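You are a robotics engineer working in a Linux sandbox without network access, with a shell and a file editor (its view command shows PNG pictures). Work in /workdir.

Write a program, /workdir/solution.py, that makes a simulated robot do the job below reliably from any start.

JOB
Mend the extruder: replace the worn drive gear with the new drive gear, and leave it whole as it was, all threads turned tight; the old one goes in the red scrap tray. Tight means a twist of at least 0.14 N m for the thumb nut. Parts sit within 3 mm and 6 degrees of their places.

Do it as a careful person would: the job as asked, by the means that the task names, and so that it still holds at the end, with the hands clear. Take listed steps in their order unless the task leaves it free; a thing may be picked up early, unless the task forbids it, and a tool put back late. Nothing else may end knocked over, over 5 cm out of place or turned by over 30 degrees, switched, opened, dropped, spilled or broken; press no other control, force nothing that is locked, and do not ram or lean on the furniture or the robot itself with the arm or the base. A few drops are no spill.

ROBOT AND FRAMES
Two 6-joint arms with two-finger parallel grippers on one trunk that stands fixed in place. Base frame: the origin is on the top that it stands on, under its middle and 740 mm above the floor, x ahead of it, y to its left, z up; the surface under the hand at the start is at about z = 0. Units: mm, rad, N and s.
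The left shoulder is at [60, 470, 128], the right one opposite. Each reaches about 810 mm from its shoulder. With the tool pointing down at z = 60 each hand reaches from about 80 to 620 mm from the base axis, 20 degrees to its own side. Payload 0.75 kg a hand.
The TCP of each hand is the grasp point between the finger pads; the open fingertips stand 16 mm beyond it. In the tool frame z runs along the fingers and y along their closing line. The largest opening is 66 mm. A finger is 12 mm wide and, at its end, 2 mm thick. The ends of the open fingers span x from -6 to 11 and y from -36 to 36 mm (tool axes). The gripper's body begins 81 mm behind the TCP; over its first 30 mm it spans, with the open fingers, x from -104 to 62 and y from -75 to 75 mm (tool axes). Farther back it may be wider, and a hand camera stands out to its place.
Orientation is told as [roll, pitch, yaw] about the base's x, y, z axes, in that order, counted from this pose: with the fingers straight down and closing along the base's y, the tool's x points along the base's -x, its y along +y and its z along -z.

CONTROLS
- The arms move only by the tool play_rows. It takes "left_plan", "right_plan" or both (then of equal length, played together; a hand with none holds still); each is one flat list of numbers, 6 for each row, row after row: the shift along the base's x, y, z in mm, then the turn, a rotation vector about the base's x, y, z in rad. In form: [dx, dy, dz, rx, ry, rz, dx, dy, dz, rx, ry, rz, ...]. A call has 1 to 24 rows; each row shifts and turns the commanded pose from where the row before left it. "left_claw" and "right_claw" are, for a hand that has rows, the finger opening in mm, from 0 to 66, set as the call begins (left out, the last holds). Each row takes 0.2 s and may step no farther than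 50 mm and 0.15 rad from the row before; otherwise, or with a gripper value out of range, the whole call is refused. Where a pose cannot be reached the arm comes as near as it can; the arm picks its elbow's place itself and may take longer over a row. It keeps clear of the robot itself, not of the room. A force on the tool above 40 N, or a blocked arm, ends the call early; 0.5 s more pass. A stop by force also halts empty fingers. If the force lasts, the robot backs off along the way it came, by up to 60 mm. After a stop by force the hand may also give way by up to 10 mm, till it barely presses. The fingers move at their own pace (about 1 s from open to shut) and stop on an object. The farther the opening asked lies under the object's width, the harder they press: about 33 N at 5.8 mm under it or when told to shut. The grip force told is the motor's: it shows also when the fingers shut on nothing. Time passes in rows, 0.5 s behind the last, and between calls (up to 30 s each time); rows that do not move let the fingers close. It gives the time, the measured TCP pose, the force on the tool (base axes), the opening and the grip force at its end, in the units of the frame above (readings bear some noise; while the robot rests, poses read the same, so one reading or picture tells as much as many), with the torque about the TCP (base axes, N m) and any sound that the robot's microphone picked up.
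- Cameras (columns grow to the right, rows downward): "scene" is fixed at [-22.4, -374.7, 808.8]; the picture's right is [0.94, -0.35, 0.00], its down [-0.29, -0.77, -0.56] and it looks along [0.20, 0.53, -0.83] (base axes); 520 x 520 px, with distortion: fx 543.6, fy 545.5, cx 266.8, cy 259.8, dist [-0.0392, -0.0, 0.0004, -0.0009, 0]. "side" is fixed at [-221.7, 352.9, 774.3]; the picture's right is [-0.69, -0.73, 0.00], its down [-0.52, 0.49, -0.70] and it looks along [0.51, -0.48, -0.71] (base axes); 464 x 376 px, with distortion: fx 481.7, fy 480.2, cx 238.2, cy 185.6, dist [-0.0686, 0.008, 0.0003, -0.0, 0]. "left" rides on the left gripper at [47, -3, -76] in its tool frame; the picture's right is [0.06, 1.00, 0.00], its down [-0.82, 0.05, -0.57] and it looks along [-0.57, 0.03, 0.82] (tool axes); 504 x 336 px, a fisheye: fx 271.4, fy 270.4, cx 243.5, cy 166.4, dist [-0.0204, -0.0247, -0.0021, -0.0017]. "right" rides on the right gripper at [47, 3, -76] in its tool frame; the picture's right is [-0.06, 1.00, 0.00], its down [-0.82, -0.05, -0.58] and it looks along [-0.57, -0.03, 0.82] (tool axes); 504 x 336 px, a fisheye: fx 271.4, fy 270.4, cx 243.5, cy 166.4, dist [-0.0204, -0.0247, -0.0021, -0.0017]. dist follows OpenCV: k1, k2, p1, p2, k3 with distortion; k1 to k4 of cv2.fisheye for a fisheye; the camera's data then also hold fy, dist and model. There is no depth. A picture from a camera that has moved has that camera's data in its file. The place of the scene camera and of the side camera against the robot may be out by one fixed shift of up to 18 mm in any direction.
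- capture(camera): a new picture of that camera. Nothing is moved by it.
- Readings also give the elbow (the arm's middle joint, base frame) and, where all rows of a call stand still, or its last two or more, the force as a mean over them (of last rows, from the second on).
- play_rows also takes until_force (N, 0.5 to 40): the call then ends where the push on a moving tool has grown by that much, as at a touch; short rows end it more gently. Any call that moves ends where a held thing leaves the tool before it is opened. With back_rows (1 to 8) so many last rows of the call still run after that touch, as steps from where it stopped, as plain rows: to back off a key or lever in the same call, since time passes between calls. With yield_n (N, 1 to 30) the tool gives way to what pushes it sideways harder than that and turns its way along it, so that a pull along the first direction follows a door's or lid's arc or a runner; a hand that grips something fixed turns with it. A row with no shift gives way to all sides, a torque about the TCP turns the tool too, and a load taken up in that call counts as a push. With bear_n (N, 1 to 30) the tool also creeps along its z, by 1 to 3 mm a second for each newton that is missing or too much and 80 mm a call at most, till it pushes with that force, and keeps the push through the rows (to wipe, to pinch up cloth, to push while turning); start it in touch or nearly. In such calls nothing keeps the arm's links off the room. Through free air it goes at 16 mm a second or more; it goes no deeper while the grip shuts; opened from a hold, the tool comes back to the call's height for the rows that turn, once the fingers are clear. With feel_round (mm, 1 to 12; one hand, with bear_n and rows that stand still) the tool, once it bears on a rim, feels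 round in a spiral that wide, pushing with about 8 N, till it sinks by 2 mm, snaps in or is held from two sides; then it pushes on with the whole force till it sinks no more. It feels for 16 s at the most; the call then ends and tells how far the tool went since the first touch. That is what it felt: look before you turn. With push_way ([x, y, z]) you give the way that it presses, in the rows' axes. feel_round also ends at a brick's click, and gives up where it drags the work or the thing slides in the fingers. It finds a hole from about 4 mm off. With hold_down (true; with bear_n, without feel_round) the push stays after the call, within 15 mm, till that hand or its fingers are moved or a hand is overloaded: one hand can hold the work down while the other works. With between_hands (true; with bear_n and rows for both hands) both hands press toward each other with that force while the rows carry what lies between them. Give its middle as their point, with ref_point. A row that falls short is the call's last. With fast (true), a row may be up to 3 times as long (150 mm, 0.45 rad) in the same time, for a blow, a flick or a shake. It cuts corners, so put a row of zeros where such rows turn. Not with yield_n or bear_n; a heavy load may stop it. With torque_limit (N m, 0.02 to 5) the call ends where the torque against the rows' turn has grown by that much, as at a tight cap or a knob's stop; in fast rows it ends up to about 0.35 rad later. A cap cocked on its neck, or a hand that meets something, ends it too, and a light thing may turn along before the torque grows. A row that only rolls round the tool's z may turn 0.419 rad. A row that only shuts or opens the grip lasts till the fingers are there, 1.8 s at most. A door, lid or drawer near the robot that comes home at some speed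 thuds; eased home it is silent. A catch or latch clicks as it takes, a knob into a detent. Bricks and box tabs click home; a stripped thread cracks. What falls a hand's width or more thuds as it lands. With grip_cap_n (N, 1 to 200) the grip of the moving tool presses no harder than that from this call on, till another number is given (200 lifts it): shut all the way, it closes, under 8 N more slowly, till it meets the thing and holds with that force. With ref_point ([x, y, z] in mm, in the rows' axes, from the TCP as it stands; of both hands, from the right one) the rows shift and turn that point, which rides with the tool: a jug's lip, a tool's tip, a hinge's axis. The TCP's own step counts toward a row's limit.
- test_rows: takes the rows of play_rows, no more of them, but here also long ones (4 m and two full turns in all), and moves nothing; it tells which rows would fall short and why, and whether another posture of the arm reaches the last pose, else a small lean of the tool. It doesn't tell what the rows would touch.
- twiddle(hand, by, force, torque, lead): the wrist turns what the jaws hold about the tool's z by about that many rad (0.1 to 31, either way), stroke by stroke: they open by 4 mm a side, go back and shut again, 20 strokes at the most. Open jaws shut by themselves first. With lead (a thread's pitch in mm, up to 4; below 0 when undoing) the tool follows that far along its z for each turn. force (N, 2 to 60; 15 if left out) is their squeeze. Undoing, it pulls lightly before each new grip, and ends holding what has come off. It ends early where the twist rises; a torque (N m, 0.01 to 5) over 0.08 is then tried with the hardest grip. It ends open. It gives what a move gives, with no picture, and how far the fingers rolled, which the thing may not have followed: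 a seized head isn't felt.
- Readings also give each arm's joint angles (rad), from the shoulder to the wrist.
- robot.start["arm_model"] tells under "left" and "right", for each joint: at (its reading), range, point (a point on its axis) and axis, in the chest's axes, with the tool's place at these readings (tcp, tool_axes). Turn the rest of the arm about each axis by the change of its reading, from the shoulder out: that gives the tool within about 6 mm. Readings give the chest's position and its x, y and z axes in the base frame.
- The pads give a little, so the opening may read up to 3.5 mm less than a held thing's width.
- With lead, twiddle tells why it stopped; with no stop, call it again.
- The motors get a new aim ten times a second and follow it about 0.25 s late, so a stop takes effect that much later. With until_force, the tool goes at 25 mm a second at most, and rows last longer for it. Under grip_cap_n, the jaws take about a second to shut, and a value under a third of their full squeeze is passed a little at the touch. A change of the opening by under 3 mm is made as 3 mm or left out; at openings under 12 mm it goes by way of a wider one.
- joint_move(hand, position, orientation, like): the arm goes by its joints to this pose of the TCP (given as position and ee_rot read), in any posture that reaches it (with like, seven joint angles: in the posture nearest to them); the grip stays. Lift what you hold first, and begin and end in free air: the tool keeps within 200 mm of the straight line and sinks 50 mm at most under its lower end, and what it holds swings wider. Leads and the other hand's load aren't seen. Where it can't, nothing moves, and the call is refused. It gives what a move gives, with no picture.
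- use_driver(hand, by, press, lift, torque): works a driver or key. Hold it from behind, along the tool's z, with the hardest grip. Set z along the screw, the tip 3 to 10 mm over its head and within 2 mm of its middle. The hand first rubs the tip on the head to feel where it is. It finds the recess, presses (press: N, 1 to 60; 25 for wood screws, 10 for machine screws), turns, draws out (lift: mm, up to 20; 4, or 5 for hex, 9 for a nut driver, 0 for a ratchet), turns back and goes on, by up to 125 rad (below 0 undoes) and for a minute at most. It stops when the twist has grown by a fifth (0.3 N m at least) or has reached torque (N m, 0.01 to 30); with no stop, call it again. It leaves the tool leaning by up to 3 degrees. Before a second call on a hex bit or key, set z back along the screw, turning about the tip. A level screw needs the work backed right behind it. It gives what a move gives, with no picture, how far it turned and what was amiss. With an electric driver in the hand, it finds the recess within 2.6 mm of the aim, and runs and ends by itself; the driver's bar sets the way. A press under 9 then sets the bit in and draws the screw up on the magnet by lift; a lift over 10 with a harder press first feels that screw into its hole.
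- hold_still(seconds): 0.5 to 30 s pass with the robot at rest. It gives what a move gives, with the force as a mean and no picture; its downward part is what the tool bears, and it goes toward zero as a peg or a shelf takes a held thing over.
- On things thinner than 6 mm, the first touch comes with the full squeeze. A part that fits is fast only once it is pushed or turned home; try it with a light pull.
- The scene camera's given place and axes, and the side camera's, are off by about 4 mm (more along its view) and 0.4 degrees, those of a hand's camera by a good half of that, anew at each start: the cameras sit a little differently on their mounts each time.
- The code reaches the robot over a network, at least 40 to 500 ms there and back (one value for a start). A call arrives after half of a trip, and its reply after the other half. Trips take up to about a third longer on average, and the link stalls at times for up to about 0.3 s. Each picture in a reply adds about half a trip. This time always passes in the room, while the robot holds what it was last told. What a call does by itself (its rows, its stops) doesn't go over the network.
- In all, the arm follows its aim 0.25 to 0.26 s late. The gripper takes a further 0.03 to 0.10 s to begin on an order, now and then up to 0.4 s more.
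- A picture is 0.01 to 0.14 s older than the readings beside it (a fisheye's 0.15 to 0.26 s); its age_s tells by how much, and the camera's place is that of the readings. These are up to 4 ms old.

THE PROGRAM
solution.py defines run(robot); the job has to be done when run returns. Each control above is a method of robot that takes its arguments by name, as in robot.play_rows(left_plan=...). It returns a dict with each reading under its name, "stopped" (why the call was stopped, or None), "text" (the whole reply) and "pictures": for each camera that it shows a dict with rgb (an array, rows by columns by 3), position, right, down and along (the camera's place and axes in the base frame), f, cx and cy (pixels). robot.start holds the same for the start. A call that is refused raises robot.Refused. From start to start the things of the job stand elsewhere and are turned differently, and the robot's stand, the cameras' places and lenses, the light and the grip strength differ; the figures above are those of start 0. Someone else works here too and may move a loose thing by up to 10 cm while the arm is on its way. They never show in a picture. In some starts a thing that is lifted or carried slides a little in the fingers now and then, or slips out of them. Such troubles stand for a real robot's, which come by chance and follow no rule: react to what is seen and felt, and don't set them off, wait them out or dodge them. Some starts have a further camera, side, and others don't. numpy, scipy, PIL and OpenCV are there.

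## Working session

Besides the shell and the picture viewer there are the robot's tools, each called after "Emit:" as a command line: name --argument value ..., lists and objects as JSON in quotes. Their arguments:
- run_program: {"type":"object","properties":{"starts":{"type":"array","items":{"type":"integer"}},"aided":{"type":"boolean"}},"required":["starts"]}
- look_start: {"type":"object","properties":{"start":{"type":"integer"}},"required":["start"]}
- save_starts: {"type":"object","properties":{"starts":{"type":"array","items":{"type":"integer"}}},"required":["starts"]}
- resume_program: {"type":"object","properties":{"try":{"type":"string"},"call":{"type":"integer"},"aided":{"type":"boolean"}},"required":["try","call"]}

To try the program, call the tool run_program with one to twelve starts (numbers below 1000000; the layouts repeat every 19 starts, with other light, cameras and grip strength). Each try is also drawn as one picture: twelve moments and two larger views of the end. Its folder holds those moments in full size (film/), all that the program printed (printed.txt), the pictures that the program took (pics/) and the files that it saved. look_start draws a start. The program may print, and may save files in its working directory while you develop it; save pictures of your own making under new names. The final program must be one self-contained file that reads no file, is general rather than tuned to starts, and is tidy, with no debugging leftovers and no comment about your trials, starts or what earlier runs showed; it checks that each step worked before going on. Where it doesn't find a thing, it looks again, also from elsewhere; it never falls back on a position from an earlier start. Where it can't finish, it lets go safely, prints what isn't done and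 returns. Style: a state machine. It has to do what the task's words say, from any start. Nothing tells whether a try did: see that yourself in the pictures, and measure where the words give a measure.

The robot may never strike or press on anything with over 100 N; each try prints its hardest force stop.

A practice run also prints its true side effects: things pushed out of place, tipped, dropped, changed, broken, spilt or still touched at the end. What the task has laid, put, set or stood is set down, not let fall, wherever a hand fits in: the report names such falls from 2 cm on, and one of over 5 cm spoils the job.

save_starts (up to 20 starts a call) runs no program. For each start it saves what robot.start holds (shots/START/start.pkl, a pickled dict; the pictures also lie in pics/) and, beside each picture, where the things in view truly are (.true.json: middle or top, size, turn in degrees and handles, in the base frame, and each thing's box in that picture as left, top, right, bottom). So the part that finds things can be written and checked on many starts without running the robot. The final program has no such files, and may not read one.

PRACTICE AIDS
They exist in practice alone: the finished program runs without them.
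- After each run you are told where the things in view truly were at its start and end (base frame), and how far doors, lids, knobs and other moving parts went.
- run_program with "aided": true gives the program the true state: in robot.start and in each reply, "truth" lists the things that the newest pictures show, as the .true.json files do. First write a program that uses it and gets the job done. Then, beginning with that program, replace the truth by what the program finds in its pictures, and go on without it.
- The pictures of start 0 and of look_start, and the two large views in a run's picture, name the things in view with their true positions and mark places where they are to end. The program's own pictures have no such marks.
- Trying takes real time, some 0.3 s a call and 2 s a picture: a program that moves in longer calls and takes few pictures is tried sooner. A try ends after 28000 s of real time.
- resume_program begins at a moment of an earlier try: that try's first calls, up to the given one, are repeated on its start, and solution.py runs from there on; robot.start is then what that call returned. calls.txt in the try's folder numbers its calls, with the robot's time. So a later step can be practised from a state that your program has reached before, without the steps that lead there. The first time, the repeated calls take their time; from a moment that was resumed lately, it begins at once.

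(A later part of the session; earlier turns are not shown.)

```bash
cd /workdir; cat src/p00_head.py src/p10_view.py
```

```text
from collections import namedtuple

import numpy as np
import cv2
from scipy import ndimage
from scipy.spatial import ConvexHull
from scipy.spatial.transform import Rotation

DEG = np.pi / 180
UP = np.array([0.0, 0.0, 1.0])
TOOL_DOWN = np.diag([-1.0, 1.0, -1.0])


# ---------------------------------------------------------------- poses

def turn(vector):
    return Rotation.from_rotvec(np.asarray(vector, float)).as_matrix()


def turn_of(matrix):
    return Rotation.from_matrix(matrix).as_rotvec()


def pose(position=(0, 0, 0), rotation=None):
    T = np.eye(4)
    T[:3, 3] = position
    if rotation is not None:
        T[:3, :3] = rotation
    return T


def inverse(T):
    return pose(-T[:3, :3].T @ T[:3, 3], T[:3, :3].T)


def place(T, points):
    return np.asarray(points, float) @ T[:3, :3].T + T[:3, 3]


def nearest_rotation(matrix):
    u, _, v = np.linalg.svd(matrix)
    return u @ v


def unit(v):
    v = np.asarray(v, float)
    return v / (np.linalg.norm(v, axis=-1, keepdims=True) + 1e-12)


def yaw_turn(angle):
    return turn([0, 0, angle])


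def down(position, yaw):
    """A tool pose with the fingers straight down."""
    return pose(position, yaw_turn(yaw) @ TOOL_DOWN)


def raised(T, height):
    return pose((0, 0, height)) @ T


def wrap(angle, period=2 * np.pi):
    return (angle + period / 2) % period - period / 2


def difference(A, B):
    """The shift and the turn, in the parent's axes, that take pose B to pose A."""
    return np.r_[A[:3, 3] - B[:3, 3], turn_of(A[:3, :3] @ B[:3, :3].T)]


def moved(T, step):
    return pose(T[:3, 3] + step[:3], turn(step[3:]) @ T[:3, :3])


# ---------------------------------------------------------------- pictures

def ramp(value, low, high):
    return np.clip((value - low) / (high - low), 0, 1)


class View:
    """One picture with its lens; `told` is the camera's pose as the robot gives it."""

    def __init__(self, picture):
        self.rgb = np.asarray(picture["rgb"], np.float32)
        self.height, self.width = self.rgb.shape[:2]
        self.focal = np.array([picture["f"], picture.get("fy", picture["f"])], float)
        self.centre = np.array([picture["cx"], picture["cy"]], float)
        self.dist = np.asarray(picture.get("dist", np.zeros(5)), float)
        self.fisheye = picture.get("model") == "fisheye"
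        axes = np.c_[picture["right"], picture["down"], picture["along"]]
        self.told = pose(picture["position"], nearest_rotation(axes))
        self.smooth = cv2.GaussianBlur(self.rgb, (0, 0), 0.6)
        rows, columns = np.mgrid[:self.height, :self.width]
        self.hidden = self.fisheye & (np.hypot(columns - self.centre[0], rows - self.centre[1]) > 0.98 * self.focal[0])
        self.masked = np.zeros((self.height, self.width), np.float32)
        self.colours = self.colour_maps()

    def project(self, X):
        X = np.atleast_2d(X)
        k = self.dist
        if self.fisheye:
            r = np.hypot(X[:, 0], X[:, 1]) + 1e-12
            angle = np.minimum(np.arctan2(r, X[:, 2]), 1.3)
            a2 = angle * angle
            flat = X[:, :2] * (angle * (1 + a2 * (k[0] + a2 * (k[1] + a2 * (k[2] + a2 * k[3])))) / r)[:, None]
        else:
            x, y = (X[:, :2] / np.maximum(X[:, 2:], 1e-6)).T
            r2 = np.minimum(x * x + y * y, 1.5)
            s = 1 + r2 * (k[0] + r2 * (k[1] + r2 * k[4]))
            flat = np.c_[x * s + 2 * k[2] * x * y + k[3] * (r2 + 2 * x * x),
                         y * s + k[2] * (r2 + 2 * y * y) + 2 * k[3] * x * y]
        return flat * self.focal + self.centre

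    def rays(self, pixels):
        flat = (np.atleast_2d(np.asarray(pixels, float)) - self.centre) / self.focal
        k = self.dist
        if self.fisheye:
            r = np.linalg.norm(flat, axis=1) + 1e-12
            angle = r.copy()
            for _ in range(8):
                a2 = np.minimum(angle * angle, 1.7)
                angle = r / (1 + a2 * (k[0] + a2 * (k[1] + a2 * (k[2] + a2 * k[3]))))
            return np.c_[flat * (np.sin(angle) / r)[:, None], np.cos(angle)]
        plain = cv2.undistortPoints(flat[:, None], np.eye(3), k)[:, 0]
        return unit(np.c_[plain, np.ones(len(plain))])

    def sample(self, image, pixels):
        """Bilinear samples of an image at an (n, m, 2) array of pixels."""
        at = np.asarray(pixels, np.float32)
        return cv2.remap(image, at[..., 0], at[..., 1], cv2.INTER_LINEAR, borderMode=cv2.BORDER_REPLICATE)

    def shows(self, pixels, margin=3):
        u, v = np.round(pixels).astype(int).T
        inside = (u >= margin) & (v >= margin) & (u < self.width - margin) & (v < self.height - margin)
        return inside & ~self.hidden[np.clip(v, 0, self.height - 1), np.clip(u, 0, self.width - 1)]

    def colour_maps(self):
        """How much each pixel looks like each material, from 0 to 1."""
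        log = np.log(self.smooth + 10)
        red, green, blue = log[..., 0], log[..., 1], log[..., 2]
        light = np.log(self.smooth.max(axis=2) + 10)
        mat = (blue - red > -0.08) & (blue - red < 0.55) & (light > np.percentile(light, 35))
        self.mat = np.median(log[mat] if mat.sum() > 500 else log.reshape(-1, 3), axis=0)
        rg, bg = red - green, blue - green
        bright = light - self.mat.max()
        return {
            "blue": ramp(blue - red - (self.mat[2] - self.mat[0]), 0.2, 0.55) * ramp(bg, 0.15, 0.3),
            "red": ramp(rg, 0.3, 0.6) * ramp(bg, -0.45, -0.25),
            "orange": ramp(rg, 0.1, 0.25) * ramp(-bg, 0.15, 0.35),
            "gold": ramp(-bg, 0.15, 0.45) * ramp(-rg, -0.55, -0.35),
            "teal": ramp(-rg, 0.3, 0.55) * ramp(-bg, -0.25, -0.1),
            "black": 1.5 * ramp(-bright, -0.2, 1.2),
            "hole": -bright,
            "white": 1.2 * ramp(bright, -0.4, 0.6) * ramp(-np.abs(red - blue), -0.5, -0.3),
        }

    def mask(self, points, margin):
        """Keeps the convex outline of these points, in the camera's frame, out of top views."""
        outline = cv2.convexHull(self.project(points).astype(np.int32))
        cv2.fillConvexPoly(self.masked, outline, 1.0)
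        cv2.polylines(self.masked, [outline], True, 1.0, 2 * margin + 1)

    def bare(self):
        """1 where the picture shows the plain mat, else 0."""
        log = np.log(cv2.GaussianBlur(self.rgb, (0, 0), 1.0) + 10) - self.mat
        light = log.mean(axis=2)
        tint = np.linalg.norm(log - light[..., None], axis=2)
        edge = np.hypot(*[np.abs(cv2.Sobel(log, -1, i, 1 - i)).max(axis=2) for i in (0, 1)]) / 8
        return ((light > -0.7) & (light < 0.45) & (tint < 0.12) & (edge < 0.025)).astype(np.float32)


class TopView:
    """A picture laid flat on a level plane over the bench."""

    CELL = 2.0
    GRID = np.stack(np.meshgrid(np.arange(-80, 560, CELL), np.arange(-460, 460, CELL), indexing="ij"), axis=-1)

    def __init__(self, view, camera, height):
        points = np.dstack([self.GRID, np.full(self.GRID.shape[:2], height)]).reshape(-1, 3)
        local = place(inverse(camera), points)
        pixels = view.project(local)
        inside = (view.shows(pixels) & (unit(local)[:, 2] > 0.5)).reshape(self.GRID.shape[:2])
        self.view, self.pixels = view, pixels.reshape(self.GRID.shape)
        self.steepness = ((camera[2, 3] - height) / np.linalg.norm(local, axis=1)).reshape(inside.shape)
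        self.seen = inside & (self.steepness > 0.42) & (view.sample(view.masked, self.pixels) == 0)

    def of(self, image):
        return self.view.sample(image, self.pixels) * self.seen

    @classmethod
    def cells(cls, points):
        index = np.round((np.asarray(points)[..., :2] - cls.GRID[0, 0]) / cls.CELL).astype(int)
        return tuple(np.moveaxis(np.clip(index, 0, np.array(cls.GRID.shape[:2]) - 1), -1, 0))

    @classmethod
    def round(cls, point, radius):
        return np.linalg.norm(cls.GRID - point[:2], axis=2) < radius

    @classmethod
    def mean(cls, image, radius, inner=-1):
        """The mean over a disc, or a ring, round each cell."""
        span = np.arange(-np.ceil(radius / cls.CELL), np.ceil(radius / cls.CELL) + 1) * cls.CELL
        distance = np.hypot(*np.meshgrid(span, span))
        kernel = ((distance <= radius) & (distance > inner)).astype(np.float32)
        return cv2.filter2D(image.astype(np.float32), -1, kernel / kernel.sum())

    @classmethod
    def peaks(cls, image, least, count):
        image = cv2.GaussianBlur(image.astype(np.float32), (0, 0), 1.0)
        found = np.argwhere((image == ndimage.maximum_filter(image, 9)) & (image > least))
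        return [cls.GRID[i, j] for i, j in sorted(found, key=lambda cell: -image[cell[0], cell[1]])[:count]]


# ---------------------------------------------------------------- shapes

class Shape:
    """A rigid thing made of boxes (material, x0, x1, y0, y1, z0, z1), upright rods
    (material, x, y, radius, z0, z1) and round marks on level faces (material, x, y, radius, z).
    Solids of the material "cover" only hide what lies behind them."""

    def __init__(self, boxes=(), rods=(), marks=(), spacing=1.2):
        self.boxes, self.rods, self.marks, self.spacing = list(boxes), list(rods), list(marks), spacing
        self.materials = [solid[0] for solid in self.boxes + self.rods + self.marks]
        self.box_array = np.array([b[1:] for b in self.boxes], float).reshape(-1, 3, 2)
        self.rod_array = np.array([r[1:] for r in self.rods], float).reshape(-1, 5)
        self.fixed_edges = None

    def __add__(self, other):
        return Shape(self.boxes + other.boxes, self.rods + other.rods, self.marks + other.marks, self.spacing)

    def shifted(self, x, y, z):
        return Shape([(m, a + x, b + x, c + y, d + y, e + z, f + z) for m, a, b, c, d, e, f in self.boxes],
                     [(m, a + x, b + y, r, e + z, f + z) for m, a, b, r, e, f in self.rods],
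                     [(m, a + x, b + y, r, e + z) for m, a, b, r, e in self.marks], self.spacing)

    def line(self, a, b):
        a, b = np.asarray(a, float), np.asarray(b, float)
        count = max(1, int(np.linalg.norm(b - a) / self.spacing))
        points = a + (b - a) * ((np.arange(count) + 0.5) / count)[:, None]
        return np.c_[points, np.tile(unit(b - a), (count, 1))]

    def circle(self, x, y, radius, z):
        angle = np.linspace(0, 2 * np.pi, max(16, int(2 * np.pi * radius / self.spacing)), endpoint=False)
        c, s, one = np.cos(angle), np.sin(angle), np.ones_like(angle)
        return np.c_[x + radius * c, y + radius * s, z * one, -s, c, 0 * one]

    def edges(self, eye):
        """Points and tangents, as rows of six, along every edge and outline seen from `eye`."""
        if self.fixed_edges is None:
            found = [self.circle(*mark[1:]) for mark in self.marks]
            for box, limits in zip(self.boxes, self.box_array):
                for axis in range(3 if box[0] != "cover" else 0):
                    for i in (0, 1):
                        for j in (0, 1):
                            ends = np.zeros((2, 3))
                            ends[:, axis] = limits[axis]
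                            ends[:, (axis + 1) % 3] = limits[(axis + 1) % 3, i]
                            ends[:, (axis + 2) % 3] = limits[(axis + 2) % 3, j]
                            found.append(self.line(*ends))
            for material, x, y, radius, low, high in self.rods:
                if material != "cover":
                    found += [self.circle(x, y, radius, low), self.circle(x, y, radius, high)]
            self.fixed_edges = found
        found = list(self.fixed_edges)
        for material, x, y, radius, low, high in self.rods:
            distance = np.hypot(eye[0] - x, eye[1] - y)
            if material != "cover" and distance > radius * 1.2:
                for sign in (-1, 1):
                    angle = np.arctan2(eye[1] - y, eye[0] - x) + sign * np.arccos(radius / distance)
                    u, v = x + radius * np.cos(angle), y + radius * np.sin(angle)
                    found.append(self.line((u, v, low), (u, v, high)))
        return np.vstack(found)

    def distance(self, points):
        """How far the nearest of the points lies outside the shape; below 0 if inside."""
        gaps = [np.abs(points[:, None] - self.box_array.mean(axis=2)) - np.ptp(self.box_array, axis=2) / 2]
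        for _, x, y, radius, low, high in self.rods:
            across = np.hypot(points[:, 0] - x, points[:, 1] - y) - radius
            along = np.abs(points[:, 2] - (low + high) / 2) - (high - low) / 2
            gaps.append(np.c_[across, along, np.minimum(across, 0)][:, None])
        gaps = np.concatenate(gaps, axis=1)
        return (np.linalg.norm(np.maximum(gaps, 0), axis=2) + np.minimum(gaps.max(axis=2), 0)).min()

    def cast(self, eye, rays):
        """For each ray: the distance to the first hit, the solid (-1 for none) and its face."""
        count = len(rays)
        safe = np.where(np.abs(rays) < 1e-9, 1e-9, rays)
        reach, faces = [np.full((count, 1), 1e8)], [np.zeros((count, 1), int)]
        if self.boxes:
            t = (self.box_array[None] - eye[None, None, :, None]) / safe[:, None, :, None]
            enter, leave = np.minimum(t[..., 0], t[..., 1]), np.maximum(t[..., 0], t[..., 1]).min(axis=2)
            first = enter.max(axis=2)
            reach.append(np.where((first < leave) & (first > 0), first, 1e9))
            faces.append(enter.argmax(axis=2))
        if self.rods:
            x, y, radius, low, high = self.rod_array.T
            dx, dy = eye[0] - x, eye[1] - y
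            a = safe[:, :1] ** 2 + safe[:, 1:2] ** 2
            b = safe[:, :1] * dx + safe[:, 1:2] * dy
            root = b * b - a * (dx * dx + dy * dy - radius ** 2)
            half = np.sqrt(np.maximum(root, 0))
            t0, t1 = (low - eye[2]) / safe[:, 2:], (high - eye[2]) / safe[:, 2:]
            wall, cap = (-b - half) / a, np.minimum(t0, t1)
            first, leave = np.maximum(wall, cap), np.minimum((-b + half) / a, np.maximum(t0, t1))
            reach.append(np.where((root > 0) & (first < leave) & (first > 0), first, 1e9))
            faces.append(np.where(cap > wall, 2, 3))
        reach, faces = np.hstack(reach), np.hstack(faces)
        column, rows = reach.argmin(axis=1), np.arange(count)
        distance, face, solid = reach[rows, column], faces[rows, column], column - 1
        hit = eye + rays * distance[:, None]
        for i, (_, x, y, radius, z) in enumerate(self.marks):
            on = (np.abs(hit[:, 2] - z) < 0.05) & (np.hypot(hit[:, 0] - x, hit[:, 1] - y) < radius)
            solid[on] = len(self.boxes) + len(self.rods) + i
        return distance, solid, face


class Hull:
    """A convex body that hides what lies behind it."""

    def __init__(self, corners):
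        self.planes = ConvexHull(corners).equations

    def cast(self, eye, rays):
        slope = rays @ self.planes[:, :3].T
        t = -(self.planes[:, :3] @ eye + self.planes[:, 3]) / np.where(np.abs(slope) < 1e-9, 1e-9, slope)
        enter, leave = np.where(slope < 0, t, 0).max(axis=1), np.where(slope >= 0, t, 1e9).min(axis=1)
        return (np.where(enter < leave, enter, 1e9),)


class Outline:
    """The edges of a shape that a camera should see, with the materials on their two sides."""

    def __init__(self, view, shape, seen, covers=()):
        back = inverse(seen)
        eye = back[:3, 3]
        edges = shape.edges(eye)
        pixels, normals = pixel_normals(view, seen, edges)
        keep = view.shows(pixels) & (place(seen, edges[:, :3])[:, 2] > 10)
        edges, pixels, normals = edges[keep], pixels[keep], normals[keep]
        own = np.linalg.norm(edges[:, :3] - eye, axis=1)
        keep = shape.cast(eye, unit(edges[:, :3] - eye))[0] > own - 0.4
        edges, pixels, normals, own = edges[keep], pixels[keep], normals[keep], own[keep]
        names = np.array(shape.materials + ["ground"])
        sides, keep = [], np.ones(len(edges), bool)
        for offset in (-0.4, 0.4, -2.4, 2.4):
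            rays = view.rays(pixels + offset * normals)
            distance, solid, face = shape.cast(eye, rays @ back[:3, :3].T)
            sides.append((names[solid], face, distance))
            for cover, where in covers:
                local = inverse(where)
                wide = view.rays(pixels + 1.5 * offset * normals) @ local[:3, :3].T
                keep &= cover.cast(local[:3, 3], wide)[0] > own + 1

        def alike(a, b):
            return (a[0] == b[0]) & (a[1] == b[1])

        keep &= ~alike(sides[0], sides[1])
        for material, _, distance in sides:
            keep &= ~((material == "cover") & (distance < own + 3))
        self.edges = edges[keep]
        self.before, self.after = sides[0][0][keep], sides[1][0][keep]
        clear = (alike(sides[0], sides[2]) & alike(sides[1], sides[3]))[keep]
        self.weights = np.where(clear, 1.0, 0.3) * np.where(self.before == self.after, 0.5, 1.0)


def pixel_normals(view, seen, edges):
    pixels = view.project(place(seen, edges[:, :3]))
    along = unit(view.project(place(seen, edges[:, :3] + 0.05 * edges[:, 3:])) - pixels)
    return pixels, np.c_[-along[:, 1], along[:, 0]]


def edge_strength(view, outline, pixels, normals, offsets):
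    """How well the picture shows the expected edge at each offset along each normal."""
    at = pixels[:, None] + normals[:, None] * offsets[None, :, None]
    across, along = normals[:, None], np.c_[normals[:, 1], -normals[:, 0]][:, None]
    step = sum(view.sample(view.smooth, at + 0.7 * across + k * along)
               - view.sample(view.smooth, at - 0.7 * across + k * along) for k in (-1, 0, 1)) / 3
    size = np.linalg.norm(step, axis=2)
    level = np.linalg.norm(view.sample(view.smooth, at), axis=2)
    agreement, known = np.full_like(size, -1), np.zeros(len(pixels), bool)
    for material, colour in view.colours.items():
        sign = (outline.after == material).astype(float) - (outline.before == material)
        rows = sign != 0
        if rows.any():
            change = (view.sample(colour, at[rows] + 2 * across[rows])
                      - view.sample(colour, at[rows] - 2 * across[rows]))
            agreement[rows] = np.maximum(agreement[rows], sign[rows, None] * change)
            known |= rows
    fitting = np.where(known[:, None], 0.1 + 0.9 * ramp(agreement, -0.1, 0.4), 0.6)
    return size, fitting * size / (size + 5 + 0.04 * level)


def match_edges(view, outline, pixels, normals, radius):
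    """The offset along each normal to the most likely edge, and the trust in it from 0 to 1."""
    offsets = np.arange(-np.ceil(radius) - 1, np.ceil(radius) + 1.01, 0.5)
    size, strength = edge_strength(view, outline, pixels, normals, offsets)
    left, middle, right = size[:, :-2], size[:, 1:-1], size[:, 2:]
    score = np.where((middle >= left) & (middle > right), strength[:, 1:-1], 0)
    best = (score * np.exp(-0.5 * (offsets[1:-1] / (0.7 * radius)) ** 2)).argmax(axis=1)
    rows = np.arange(len(pixels))
    a, b, c = left[rows, best], middle[rows, best], right[rows, best]
    finer = np.clip(0.5 * (a - c) / np.minimum(a - 2 * b + c, -1e-6), -0.5, 0.5)
    return offsets[1:-1][best] + 0.5 * finer, score[rows, best]


def pose_slopes(view, seen, points, pixels, normals, pivot):
    """The change of each edge's offset with a shift of the shape and with a turn about the pivot."""
    X = place(seen, points)
    gradient = np.stack([((view.project(X + 0.01 * e) - pixels) * normals).sum(axis=1) / 0.01
                         for e in np.eye(3)], axis=1)
    return np.c_[gradient, np.cross(X - pivot, gradient)]


class Fit:
    """A shape's pose in a camera's frame, how well it is known, and the share of edges that agree."""

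    def __init__(self, seen, information, agreement, count):
        self.seen, self.information, self.agreement, self.count = seen, information, agreement, count


def doubt(shift, tilt, axes):
    """Information matrix for deviations (mm, degrees) that are given along the columns of `axes`."""
    sigma = np.r_[np.broadcast_to(shift, 3), np.broadcast_to(tilt, 3) * DEG]
    both = np.kron(np.eye(2), axes)
    return both @ np.diag(sigma ** -2.0) @ both.T


def refine(view, outline, start, expected, prior, radii, pivot=(0, 0, 0)):
    """Pulls an outline onto the picture's edges, held back by the prior round the expected pose."""
    shift = pose(pivot)
    current, expected = start @ shift, expected @ shift
    information, trust, offset = prior, np.zeros(1), np.zeros(1)
    count = len(outline.edges)
    for radius in radii if count >= 8 else ():
        seen = current @ inverse(shift)
        pixels, normals = pixel_normals(view, seen, outline.edges)
        offset, trust = match_edges(view, outline, pixels, normals, radius)
        slopes = pose_slopes(view, seen, outline.edges[:, :3], pixels, normals, current[:3, 3])
        step = np.zeros(6)
        for scale in (0.6 * radius, 0.35 * radius, 0.25 * radius):
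            scale = max(scale, 0.5)
            weight = outline.weights * trust / (1 + ((offset - slopes @ step) / scale) ** 2) ** 2 / (2 * scale) ** 2
            information = slopes.T @ (slopes * weight[:, None])
            step = np.linalg.solve(information + prior,
                                   slopes.T @ (weight * offset) + prior @ difference(expected, current))
        current, offset = moved(current, step), offset - slopes @ step
    agreement = np.average(ramp(trust, 0.1, 0.5) * (np.abs(offset) < 1.0), weights=outline.weights) if count >= 8 else 0.0
    return Fit(current @ inverse(shift), information, agreement, count)


def best_shifts(view, outline, seen, reach, count):
    """The shifts in the picture, up to `reach` pixels, at which the outline lies best on edges."""
    pixels, normals = pixel_normals(view, seen, outline.edges)
    span = np.arange(-reach, reach + 0.01, 1.0)
    grid = np.stack(np.meshgrid(span, span), axis=-1)
    total = np.zeros(grid.shape[:2])
    stride = max(1, len(pixels) // 250)
    images = dict(view.colours, any=view.smooth)
    for i in range(0, len(pixels), stride):
        at = grid + pixels[i]
        score, known = 0, False
        for sign, material in ((-1, outline.before[i]), (1, outline.after[i])):
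            if material in images and outline.before[i] != outline.after[i]:
                score = score + sign * (view.sample(images[material], at + 1.5 * normals[i])
                                        - view.sample(images[material], at - 1.5 * normals[i]))
                known = True
        size = np.linalg.norm(view.sample(view.smooth, at + normals[i]) - view.sample(view.smooth, at - normals[i]), axis=2)
        total += outline.weights[i] * (0.5 * size / (size + 20) + (np.clip(score, -0.3, 0.7) if known else 0))
    total = cv2.GaussianBlur(total, (0, 0), 1.0)
    peaks = np.argwhere(total == ndimage.maximum_filter(total, 5))
    peaks = sorted(peaks, key=lambda p: -total[p[0], p[1]])[:count]
    return [grid[r, c] for r, c in peaks]


def fit_shape(view, shape, expected, prior, reach=0, covers=(), pivot=(0, 0, 0)):
    """Finds a shape near its expected pose in the camera's frame, searching `reach` pixels round;
    a wide search also tries it turned a little."""
    starts, middle = [], place(expected, pivot)
    for spin in (0, -8, 8) if reach > 20 else (0,):
        start = expected @ pose(rotation=yaw_turn(spin * DEG))
        outline = Outline(view, shape, start, covers)
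        shifts = best_shifts(view, outline, start, reach, 2) if reach and len(outline.edges) >= 8 else [0]
        starts += [pose(view.rays(view.project(middle) + shift)[0] * np.linalg.norm(middle) - middle) @ start
                   for shift in shifts]
    fits = []
    for start in starts:
        rough = refine(view, Outline(view, shape, start, covers) if reach else outline,
                       start, expected, prior, (6, 5, 4, 3) if reach > 8 else (4, 3), pivot)
        fits.append(refine(view, Outline(view, shape, rough.seen, covers),
                           rough.seen, expected, prior, (3, 2, 2), pivot))
    return max(fits, key=lambda fit: fit.agreement)
```

```bash
cd /workdir; cat src/p20_things.py
```

```text
# ---------------------------------------------------------------- the things of the job

STUDS = ((20.0, -20.0), (-20.0, 20.0))
STUD_TIP, SHAFT_TIP, PLATE_TOP = 95.0, 48.0, 30.4
GEAR_TEETH = 26
LEANS = (-38 * DEG, 52 * DEG)
CORNERS = [(x, y) for x in (-20, 20) for y in (-20, 20)]

FRAME = Shape(
    boxes=[("blue", -33.75, 33.75, -39.45, 39.45, 0, 2.9), ("blue", -11.65, 11.65, -61.8, 61.8, 0, 2.9),
           ("blue", -27, 27, -34, -21, 2.9, 18), ("blue", -27, 27, 21, 34, 2.9, 18),
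           ("cover", -21, 21, -21, 21, 2.9, 25.2), ("red", -26.8, 26.8, -27, 26.7, 25.2, 30.4),
           ("black", -25.6, 10.8, -25.8, -12.3, 30.4, 38.1), ("cover", 27.5, 72, -17, 1, 19, 36),
           ("cover", -52, -27.5, -11, -5, 25, 31)],
    rods=[("white", 0, y, 4.35, 2.9, 6.4) for y in (-52.2, 52.2)] + [("white", 0, -15.5, 5.85, 38.1, 46.6)]
    + [("gold", x, y, 4.06, 30.4, 52) for x, y in STUDS] + [("white", x, y, 1.7, 52, STUD_TIP - 0.5) for x, y in STUDS])

EXTRUDER_ROOM = Shape(boxes=[("cover", -34, 34, -40, 40, 0, 19), ("cover", -12, 12, -62, 62, 0, 7),
                             ("cover", -31, 31, -31, 31, 0, 101), ("cover", -53, 74, -18, 2, 18, 37)])
STUD_ROOM = Shape(rods=[("cover", x, y, 5, 30, STUD_TIP) for x, y in STUDS] + [("cover", 0, 0, 2.5, 30, SHAFT_TIP)])
TRAY = Shape(boxes=[("red", -50, 50, y - 3, y + 3, 0, 28) for y in (-37, 37)]
             + [("red", x - 3, x + 3, -40, 40, 0, 28) for x in (-47, 47)])
TRAY_FLOOR = 4.0
TRUNK = Shape(rods=[("cover", 0, 0, 46, 0, 100), ("cover", 0, 0, 23, 0, 900)])

SHAPES = {
    "nut": Shape(rods=[("orange", 0, 0, 10.55, 3.3, 14.1), ("orange", 0, 0, 5, 0, 3.3)],
                 marks=[("hole", 0, 0, 2.06, z) for z in (0, 14.1)]),
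    "fan": Shape(boxes=[("black", -24.9, 24.9, -24.9, 24.9, 0.2, 11)],
                 marks=[("teal", 0, 0, 9.1, 11)] + [("hole", x, y, 2.56, z) for x, y in CORNERS for z in (0.2, 11)]),
    "spacer": Shape(rods=[("white", 0, 0, 6, 0, 11)], marks=[("hole", 0, 0, 2.34, z) for z in (0, 11)], spacing=0.8),
    "sink": Shape(boxes=[("metal", 14, 25.05, -24.9, 24.9, 0, 12), ("metal", -25.05, -14, -24.9, 24.9, 0, 12),
                         ("cover", -14, 14, -24.9, 24.9, 0, 11.9)],
                  marks=[("hole", x, y, 2.56, z) for x, y in CORNERS for z in (0, 12)]),
    "worn": Shape(rods=[("black", 0, 0, 8, 0, 18)], spacing=0.8),
    "gear": Shape(rods=[("gold", 0, 0, 8, 0, 18)], marks=[("hole", 0, 0, 2.5, z) for z in (0, 18)], spacing=0.8),
}

BLADE = [(-1, -0.1, 15.2), (8.4, -0.1, 15.2), (9, 1.9, 14.9), (-1, 1.9, 14.9), (15.7, 17, -19.2), (-13, 17, -19.2),
         (-24.9, 6.6, -50.5), (19, 5.2, -38), (-25, 28, -50), (20, 27, -42)]
KNUCKLE = [(x, y, z) for y in (7, 28.5) for x, z in ((20, -42), (26, -45.5), (27.5, -52), (25, -60), (20, -70),
                                                     (15, -80), (-25, -80), (-25, -50))]
FINGER_EDGES = [((-0.92, -0.1, 15.12), (8.33, -0.05, 15.19), 6, 0.15, 0.85),
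                ((-24.9, 6.59, -50.53), (-0.92, -0.1, 15.12), 30, 0.15, 0.97),
                ((8.99, 1.92, 14.81), (15.69, 16.97, -19.2), 16, 0.08, 0.75)]


def finger_points(points, side, opening):
    return np.array(points, float) * (1, side, 1) + (0, side * opening / 2, 0)


def filled(corners):
    """Points spread through the convex body that has these corners."""
    corners = np.array(corners, float)
    i, j = np.triu_indices(len(corners), 1)
    return np.vstack([corners] + [corners[i] + share * (corners[j] - corners[i]) for share in (0.12, 0.3, 0.5, 0.7, 0.88)])


def gripper_points(opening):
    """Points of both fingers, and of the gripper's body, in the tool's frame."""
    fingers = np.vstack([finger_points(np.vstack([filled(BLADE), KNUCKLE]), side, opening) for side in (1, -1)])
    body = np.stack(np.meshgrid(np.linspace(-104, 62, 18), np.linspace(-75, 75, 16), (-81, -111, -150)), axis=-1)
    rim = np.ones(body.shape[:3], bool)
    rim[1:-1, 1:-1, 1:] = False
    return fingers, body[rim]


class FingerOutline:
    """The edges of both fingers as the hand's camera sees them, in the tool's frame."""

    def __init__(self, opening):
        found = []
        for side in (1, -1):
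            for a, b, count, first, last in FINGER_EDGES:
                a, b = finger_points([a, b], side, opening)
                share = np.linspace(first, last, count)[:, None]
                found.append(np.c_[a + (b - a) * share, np.tile(side * unit(b - a), (count, 1))])
        self.edges = np.vstack(found)
        self.weights = np.ones(len(self.edges))
        self.before, self.after = np.full(len(self.edges), "ground"), np.full(len(self.edges), "black")
```

```bash
cd /workdir; cat src/p30_arm.py
```

```text
# ---------------------------------------------------------------- the arms

class Trouble(Exception):
    """A step did not work out."""


class Chain:
    """The kinematics of one arm."""

    JOINTS = [0, 1, 3, 4, 5, 6]

    def __init__(self, model, chest):
        self.zero = np.array(model["at"], float)[self.JOINTS]
        self.limits = np.array(model["range"], float)[self.JOINTS]
        self.points = place(chest, np.array(model["point"], float)[self.JOINTS])
        self.axes = unit(np.array(model["axis"], float)[self.JOINTS]) @ chest[:3, :3].T
        self.tool = chest @ pose(model["tcp"], nearest_rotation(np.array(model["tool_axes"], float).T))
        self.shoulder = self.points[1]
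        self.spin = np.sign(self.axes[5] @ self.tool[:3, 2])

    def forward(self, angles):
        """The tool's pose and its Jacobian."""
        T, axes, points = np.eye(4), [], []
        turns = turn(self.axes * (angles - self.zero)[:, None])
        for axis, point, rotation in zip(self.axes, self.points, turns):
            axes.append(T[:3, :3] @ axis)
            points.append(place(T, point))
            T = T @ pose(point - rotation @ point, rotation)
        T = T @ self.tool
        return T, np.c_[np.cross(axes, T[:3, 3] - np.array(points)), axes].T

    def solve(self, T, angles):
        """The joint angles for a pose, found from those given; None if it is out of reach."""
        angles = np.array(angles, float)
        for _ in range(60):
            now, jacobian = self.forward(angles)
            step = np.linalg.lstsq(jacobian, difference(T, now), rcond=None)[0]
            angles += step * min(1.0, 0.3 / max(np.abs(step[:5]).max(), 1e-9))
            angles[:5] = np.clip(angles[:5], self.limits[:5, 0] + 0.02, self.limits[:5, 1] - 0.02)
            if np.abs(step).max() < 1e-6:
                angles[5] = wrap(angles[5])
                return angles
        return None


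class Gauge:
    """A Kalman filter for the extruder's place (x, y, yaw) and for each arm's errors:
    six joint offsets, the play in each joint, and a shift."""

    SLOTS = {"left": np.arange(3, 18), "right": np.arange(18, 33)}
    OFFSETS = np.array([1.2, 0.9, 1.2, 2.5, 2.2, 3.0]) * DEG
    PLAY = np.array([3.0, 2.0, 2.0, 3.0, 3.0, 8.0]) * 1e-3

    def __init__(self):
        self.state = np.zeros(33)
        self.spread = np.diag(np.r_[15, 15, 8 * DEG, np.tile(np.r_[self.OFFSETS, self.PLAY, 1.5, 1.5, 1.5], 2)] ** 2)

    def site(self, state=None):
        x, y, yaw = (self.state if state is None else state)[:3]
        return pose((x, y, 0), yaw_turn(yaw))

    def errors(self, side, state=None):
        own = (self.state if state is None else state)[self.SLOTS[side]]
        return own[:6] + own[6:12], own[12:]

    def joints_moved(self, side, change):
        slots = self.SLOTS[side][6:12]
        kept = np.ones(33)
        kept[slots] = np.exp(-np.abs(change) / 0.02)
        self.state *= kept
        self.spread *= np.outer(kept, kept)
        self.spread[slots, slots] += (1 - kept[slots] ** 2) * self.PLAY ** 2

    def loosen(self, side):
        slots = self.SLOTS[side][12:]
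        self.spread[slots, slots] += 0.25 ** 2

    def update(self, slopes, before, after, change):
        """Takes in a measurement that has shifted a predicted quantity and narrowed its covariance."""
        gain = self.spread @ slopes.T @ np.linalg.inv(before)
        self.state += gain @ change
        self.spread -= gain @ (before - after) @ gain.T


class Hand:
    """One arm with its gripper and camera. Poses are true ones: the readings, put right by the gauge."""

    ROLL_LIMIT = 2.75
    POSTURES = np.array([(-3.0, 3.0), (-1.8, 1.2), (0.45, 2.9), (-1.7, 1.7), (0.5, 2.15), (-ROLL_LIMIT, ROLL_LIMIT)])
    SAG = np.array([0, 17, 13, 0, 0, 0]) * 1e-3 / 400
    FRICTION = np.array([5, 0.5, 0, 0.5, 0.7, 4]) * 1e-3
    LOAD_FRICTION = np.array([0, 10, 11, 0, 0, 0]) * 1e-3 / 400

    def __init__(self, robot, side, gauge):
        self.robot, self.side, self.gauge = robot, side, gauge
        self.sign = 1 if side == "left" else -1
        self.yaw = -self.sign * np.pi / 2
        self.home = down((230, self.sign * 330, 230), self.yaw)
        start = robot.start
        chest = pose(start["chest position"], nearest_rotation(np.array(start["chest axes"], float).T))
        self.chain = Chain(start["arm_model"][side], chest)
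        self.angles = np.array(start[side + "_joint angles"], float)[Chain.JOINTS]
        self.note(start)
        self.bias, self.stickiness = np.zeros((2, 6))
        self.unreached = []
        self.restart_from_reading()
        self.told_mount = inverse(self.read_pose) @ View(start["pictures"][side]).told
        self.mount = self.told_mount
        slopes = np.zeros((3, 33))
        slopes[:, Gauge.SLOTS[side][:6]] = self.chain.forward(self.angles)[1][:3]
        before = slopes @ gauge.spread @ slopes.T
        gauge.update(slopes, before, np.linalg.inv(np.linalg.inv(before) + np.eye(3) / 25), np.zeros(3))

    # -- readings

    def note(self, reply):
        side = self.side
        rotation = Rotation.from_euler("xyz", reply[side + "_ee_rot"]).as_matrix() @ TOOL_DOWN
        self.read_pose = pose(reply[side + "_position"], rotation)
        self.joint_reading = [float(a) for a in reply[side + "_joint angles"]]
        self.opening, self.squeeze = reply[side + "_opening"], reply[side + "_finger_force"]
        self.force, self.moment = np.array(reply[side + "_contact_force"]), np.array(reply[side + "_moment"])
        self.stopped, self.text = reply["stopped"], reply["text"]
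        self.take_angles(self.read_pose, np.array(self.joint_reading)[Chain.JOINTS])

    def take_angles(self, read_pose, near):
        angles = self.chain.solve(read_pose, near)
        angles = near if angles is None else angles
        self.gauge.joints_moved(self.side, angles - self.angles)
        self.angles = angles

    def tool(self, state=None):
        offsets, shift = self.gauge.errors(self.side, state)
        return pose(shift) @ self.chain.forward(self.angles + offsets)[0]

    def wrist(self):
        """The last joint's angle, counted about the tool's z."""
        return self.angles[5] * self.chain.spin

    def twist(self):
        """The torque against a forward roll, the wrist's own friction included."""
        return -self.moment @ self.read_pose[:3, 2]

    def angles_for(self, T):
        offsets, shift = self.gauge.errors(self.side)
        angles = self.chain.solve(pose(-shift) @ T, self.angles)
        if angles is None:
            raise Trouble("a pose is out of the %s arm's reach" % self.side)
        angles -= offsets
        angles[5] = wrap(angles[5])
        return angles

    def reaches(self, *poses):
        """Whether the arm takes these poses clear of its joints' ends and of a straight wrist, and has not failed at them."""
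        misses = [difference(T, failed) for T in poses for failed in self.unreached]
        if any(np.linalg.norm(miss[:3]) < 45 and np.linalg.norm(miss[3:]) < 0.2 for miss in misses):
            return False
        try:
            postures = np.array([self.angles_for(T) for T in poses])
        except Trouble:
            return False
        return np.all((postures > self.POSTURES[:, 0]) & (postures < self.POSTURES[:, 1]))

    # -- motion

    def play(self, commands, opening=None, **options):
        """Sends the commanded poses as rows."""
        for first in range(0, len(commands), 24):
            rows = []
            for command in commands[first:first + 24]:
                rows += [float(v) for v in difference(command, self.command)]
                self.command = command
            arguments = dict(options, **{self.side + "_plan": rows})
            if opening is not None:
                arguments[self.side + "_claw"] = float(opening)
            self.note(self.robot.play_rows(**arguments))
            if self.stopped:
                self.restart_from_reading()
                return

    def restart_from_reading(self):
        """After a stop the robot holds the tool about where it has got to."""
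        self.aim = self.angles + self.lead(self.angles, 0)
        self.command, self.in_step = self.chain.forward(self.aim)[0], False

    def get_in_step(self):
        """Pins the robot's command, which rows only change, to a known pose. For free air only."""
        if not self.in_step:
            euler = Rotation.from_matrix(self.command[:3, :3] @ TOOL_DOWN).as_euler("xyz")
            self.note(self.robot.joint_move(hand=self.side, position=[float(v) for v in self.command[:3, 3]],
                                            orientation=[float(v) for v in euler], like=self.joint_reading))
            self.in_step = True

    def lead(self, angles, way):
        """How far each joint's aim has to lie ahead of it, against weight and friction."""
        lever = self.chain.forward(angles)[1][2]
        friction = np.maximum(self.FRICTION + self.LOAD_FRICTION * np.abs(lever) + self.stickiness, 0)
        return self.SAG * lever + self.bias + way * friction

    def stretch(self, first, last, pace):
        """Commanded poses along a straight, eased line between two sets of joint angles."""
        roll = (last[5] - first[5]) * self.chain.spin
        start = self.chain.forward(first)[0]
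        way = difference(self.chain.forward(np.r_[last[:5], first[5]])[0], start)
        rows = max(np.linalg.norm(way[:3]) / pace, (np.linalg.norm(way[3:]) + abs(roll)) / 0.14, 0.1)
        count = int(np.ceil(1.57 * rows))
        shares = (1 - np.cos(np.pi * np.arange(1, count + 1) / count)) / 2
        return [moved(start, way * s) @ pose(rotation=yaw_turn(roll * s)) for s in shares]

    def move(self, *targets, pace=40, free=True, opening=None):
        """Goes through the targets in straight lines. A free move is one that is to touch nothing;
        what it misses by is learnt from."""
        commands, angles, aim = [], self.angles, self.aim
        for target in targets:
            goal = self.angles_for(target)
            way = np.sign(goal - angles) * (np.abs(goal - angles) > 1e-3)
            taut = angles + self.lead(angles, 0.8 * way)
            if np.any((taut - aim) * way > 6e-3) and np.abs(goal - angles).max() > 0.01:
                commands += self.stretch(aim, taut, 40)
                aim = taut
            commands += self.stretch(aim, goal + self.lead(goal, way), pace)
            angles, aim = goal, goal + self.lead(goal, way)
        self.aim = aim
        self.play(commands, opening)
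        if self.stopped:
            raise Trouble("the %s arm was stopped: %s" % (self.side, self.stopped))
        if np.linalg.norm(self.miss(targets[-1]) / (22, 22, 22, 0.15, 0.15, 0.15)) > 1:
            self.unreached.append(targets[-1])
            self.restart_from_reading()
            raise Trouble("the %s arm did not get where it was sent" % self.side)
        if free:
            miss = np.clip(angles - self.angles, -0.012, 0.012)
            self.bias += np.array([0.6, 0.6, 0.6, 0.8, 0.8, 0.7]) * miss
            self.stickiness += np.array([0.1, 0.12, 0.12, 0.02, 0.02, 0.05]) * miss * way

    def awkwardness(self, T):
        """How far, in rad, a pose is turned from the hand's usual yaw."""
        return abs(wrap(np.arctan2(-T[0, 1], T[1, 1]) - self.yaw))

    def miss(self, target):
        return difference(target, self.tool())

    def settle(self, target, across=0.7, along=1.2, tries=5):
        """Repeats small moves until the readings agree with the target."""
        for _ in range(tries):
            miss = self.miss(target)
            if np.hypot(*miss[:2]) < across and abs(miss[2]) < along and np.linalg.norm(miss[3:]) < 0.8 * DEG:
                return
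            self.move(target, pace=4)
            if np.linalg.norm(self.miss(target)[:3]) > 9:
                raise Trouble("something holds the %s arm back" % self.side)

    def feel(self, target, step, slack, line=UP):
        """Goes to the target along the line in short steps; False as soon as something holds the tool back.
        Friction alone leaves it behind too, so it takes `slack` millimetres together with a force, or more without."""
        length = self.miss(target)[:3] @ line
        ahead = np.sign(length) * line
        for rest in np.linspace(length, 0, int(np.ceil(abs(length) / step)) + 1)[1:]:
            stage = pose(-rest * line) @ target
            self.move(stage, pace=4, free=False)
            if self.miss(stage)[:3] @ ahead > slack + 3 * (self.force @ ahead > -4):
                return False
        return True

    def seek_hole(self):
        """Bears down lightly and feels round until what the fingers hold sinks."""
        below = self.chain.forward(self.angles_for(raised(self.tool(), -10)))[0]
        way = unit(below[:3, 3] - self.read_pose[:3, 3])
        self.play([self.command] * 2, bear_n=4, feel_round=3, push_way=[float(v) for v in way])
        if not self.stopped:
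            self.play([pose(way * depth) @ self.command for depth in (2, 4, 6)], until_force=1)
        self.restart_from_reading()

    def relax(self):
        """Takes the push off whatever the tool touches."""
        first, self.aim = self.aim, self.angles + self.lead(self.angles, 0)
        self.play(self.stretch(first, self.aim, 20))

    def lift(self, height):
        target = raised(self.tool(), height)
        self.move(target, pace=6, free=False)
        if self.miss(target)[2] > 5 and self.force[2] > -5:
            self.restart_from_reading()
            self.move(target, pace=6, free=False)

    def roll(self, angle, pace=0.4, **options):
        """Turns the last joint alone."""
        count, start = max(1, int(np.ceil(abs(angle) / pace))), self.command
        self.aim = self.aim + np.r_[np.zeros(5), angle * self.chain.spin]
        self.play([start @ pose(rotation=yaw_turn(angle * (i + 1) / count)) for i in range(count)], **options)

    def grip(self, opening):
        self.play([self.command], opening)

    # -- sight

    def look(self):
        """Takes a picture, after a pause because pictures are older than the readings beside them."""
        self.note(self.robot.hold_still(seconds=0.5))
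        view = View(self.robot.capture(camera=self.side)["pictures"][self.side])
        self.take_angles(view.told @ inverse(self.told_mount), self.angles)
        for side in (1, -1):
            for corners in (BLADE, KNUCKLE):
                view.mask(place(inverse(self.mount), finger_points(filled(corners), side, self.opening)), 4)
        return view

    def camera(self, state=None):
        return self.tool(state) @ self.mount

    def finger_covers(self):
        return [(Hull(finger_points(corners, side, self.opening)), inverse(self.mount))
                for side in (1, -1) for corners in (BLADE, KNUCKLE)]

    def find_mount(self):
        """Measures where the camera sits against the fingers."""
        told = inverse(self.told_mount)
        fit = refine(self.look(), FingerOutline(self.opening), told, told, doubt(2, 0.2, np.eye(3)),
                     (16, 12, 8, 5, 3, 2, 2), self.told_mount[:3, 3])
        if fit.agreement > 0.5:
            self.mount = inverse(fit.seen)
        return fit.agreement > 0.5

    def sight_extruder(self, view, shape, covers, reach=8, needed=0.45):
        """Fits the extruder in a view from this hand and, if it agrees, corrects the gauge."""
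        gauge, pivot = self.gauge, pose((0, 0, 50))
        gauge.loosen(self.side)

        def seen(state):
            return inverse(self.camera(state)) @ gauge.site(state) @ pivot

        expected, slopes = seen(gauge.state), np.zeros((6, 33))
        for i in np.r_[0:3, Gauge.SLOTS[self.side]]:
            slopes[:, i] = difference(seen(gauge.state + 1e-5 * np.eye(33)[i]), expected) / 1e-5
        before = slopes @ gauge.spread @ slopes.T + np.linalg.inv(doubt(0.15, 0.08, np.eye(3)))
        fit = fit_shape(view, shape, expected @ inverse(pivot), np.linalg.inv(before), reach, covers, pivot[:3, 3])
        if fit.agreement > needed:
            after = np.linalg.inv(np.linalg.inv(before) + 0.3 * fit.information)
            gauge.update(slopes, before, after, difference(fit.seen @ pivot, expected))
        return fit.agreement if fit.agreement > needed else 0.0
```

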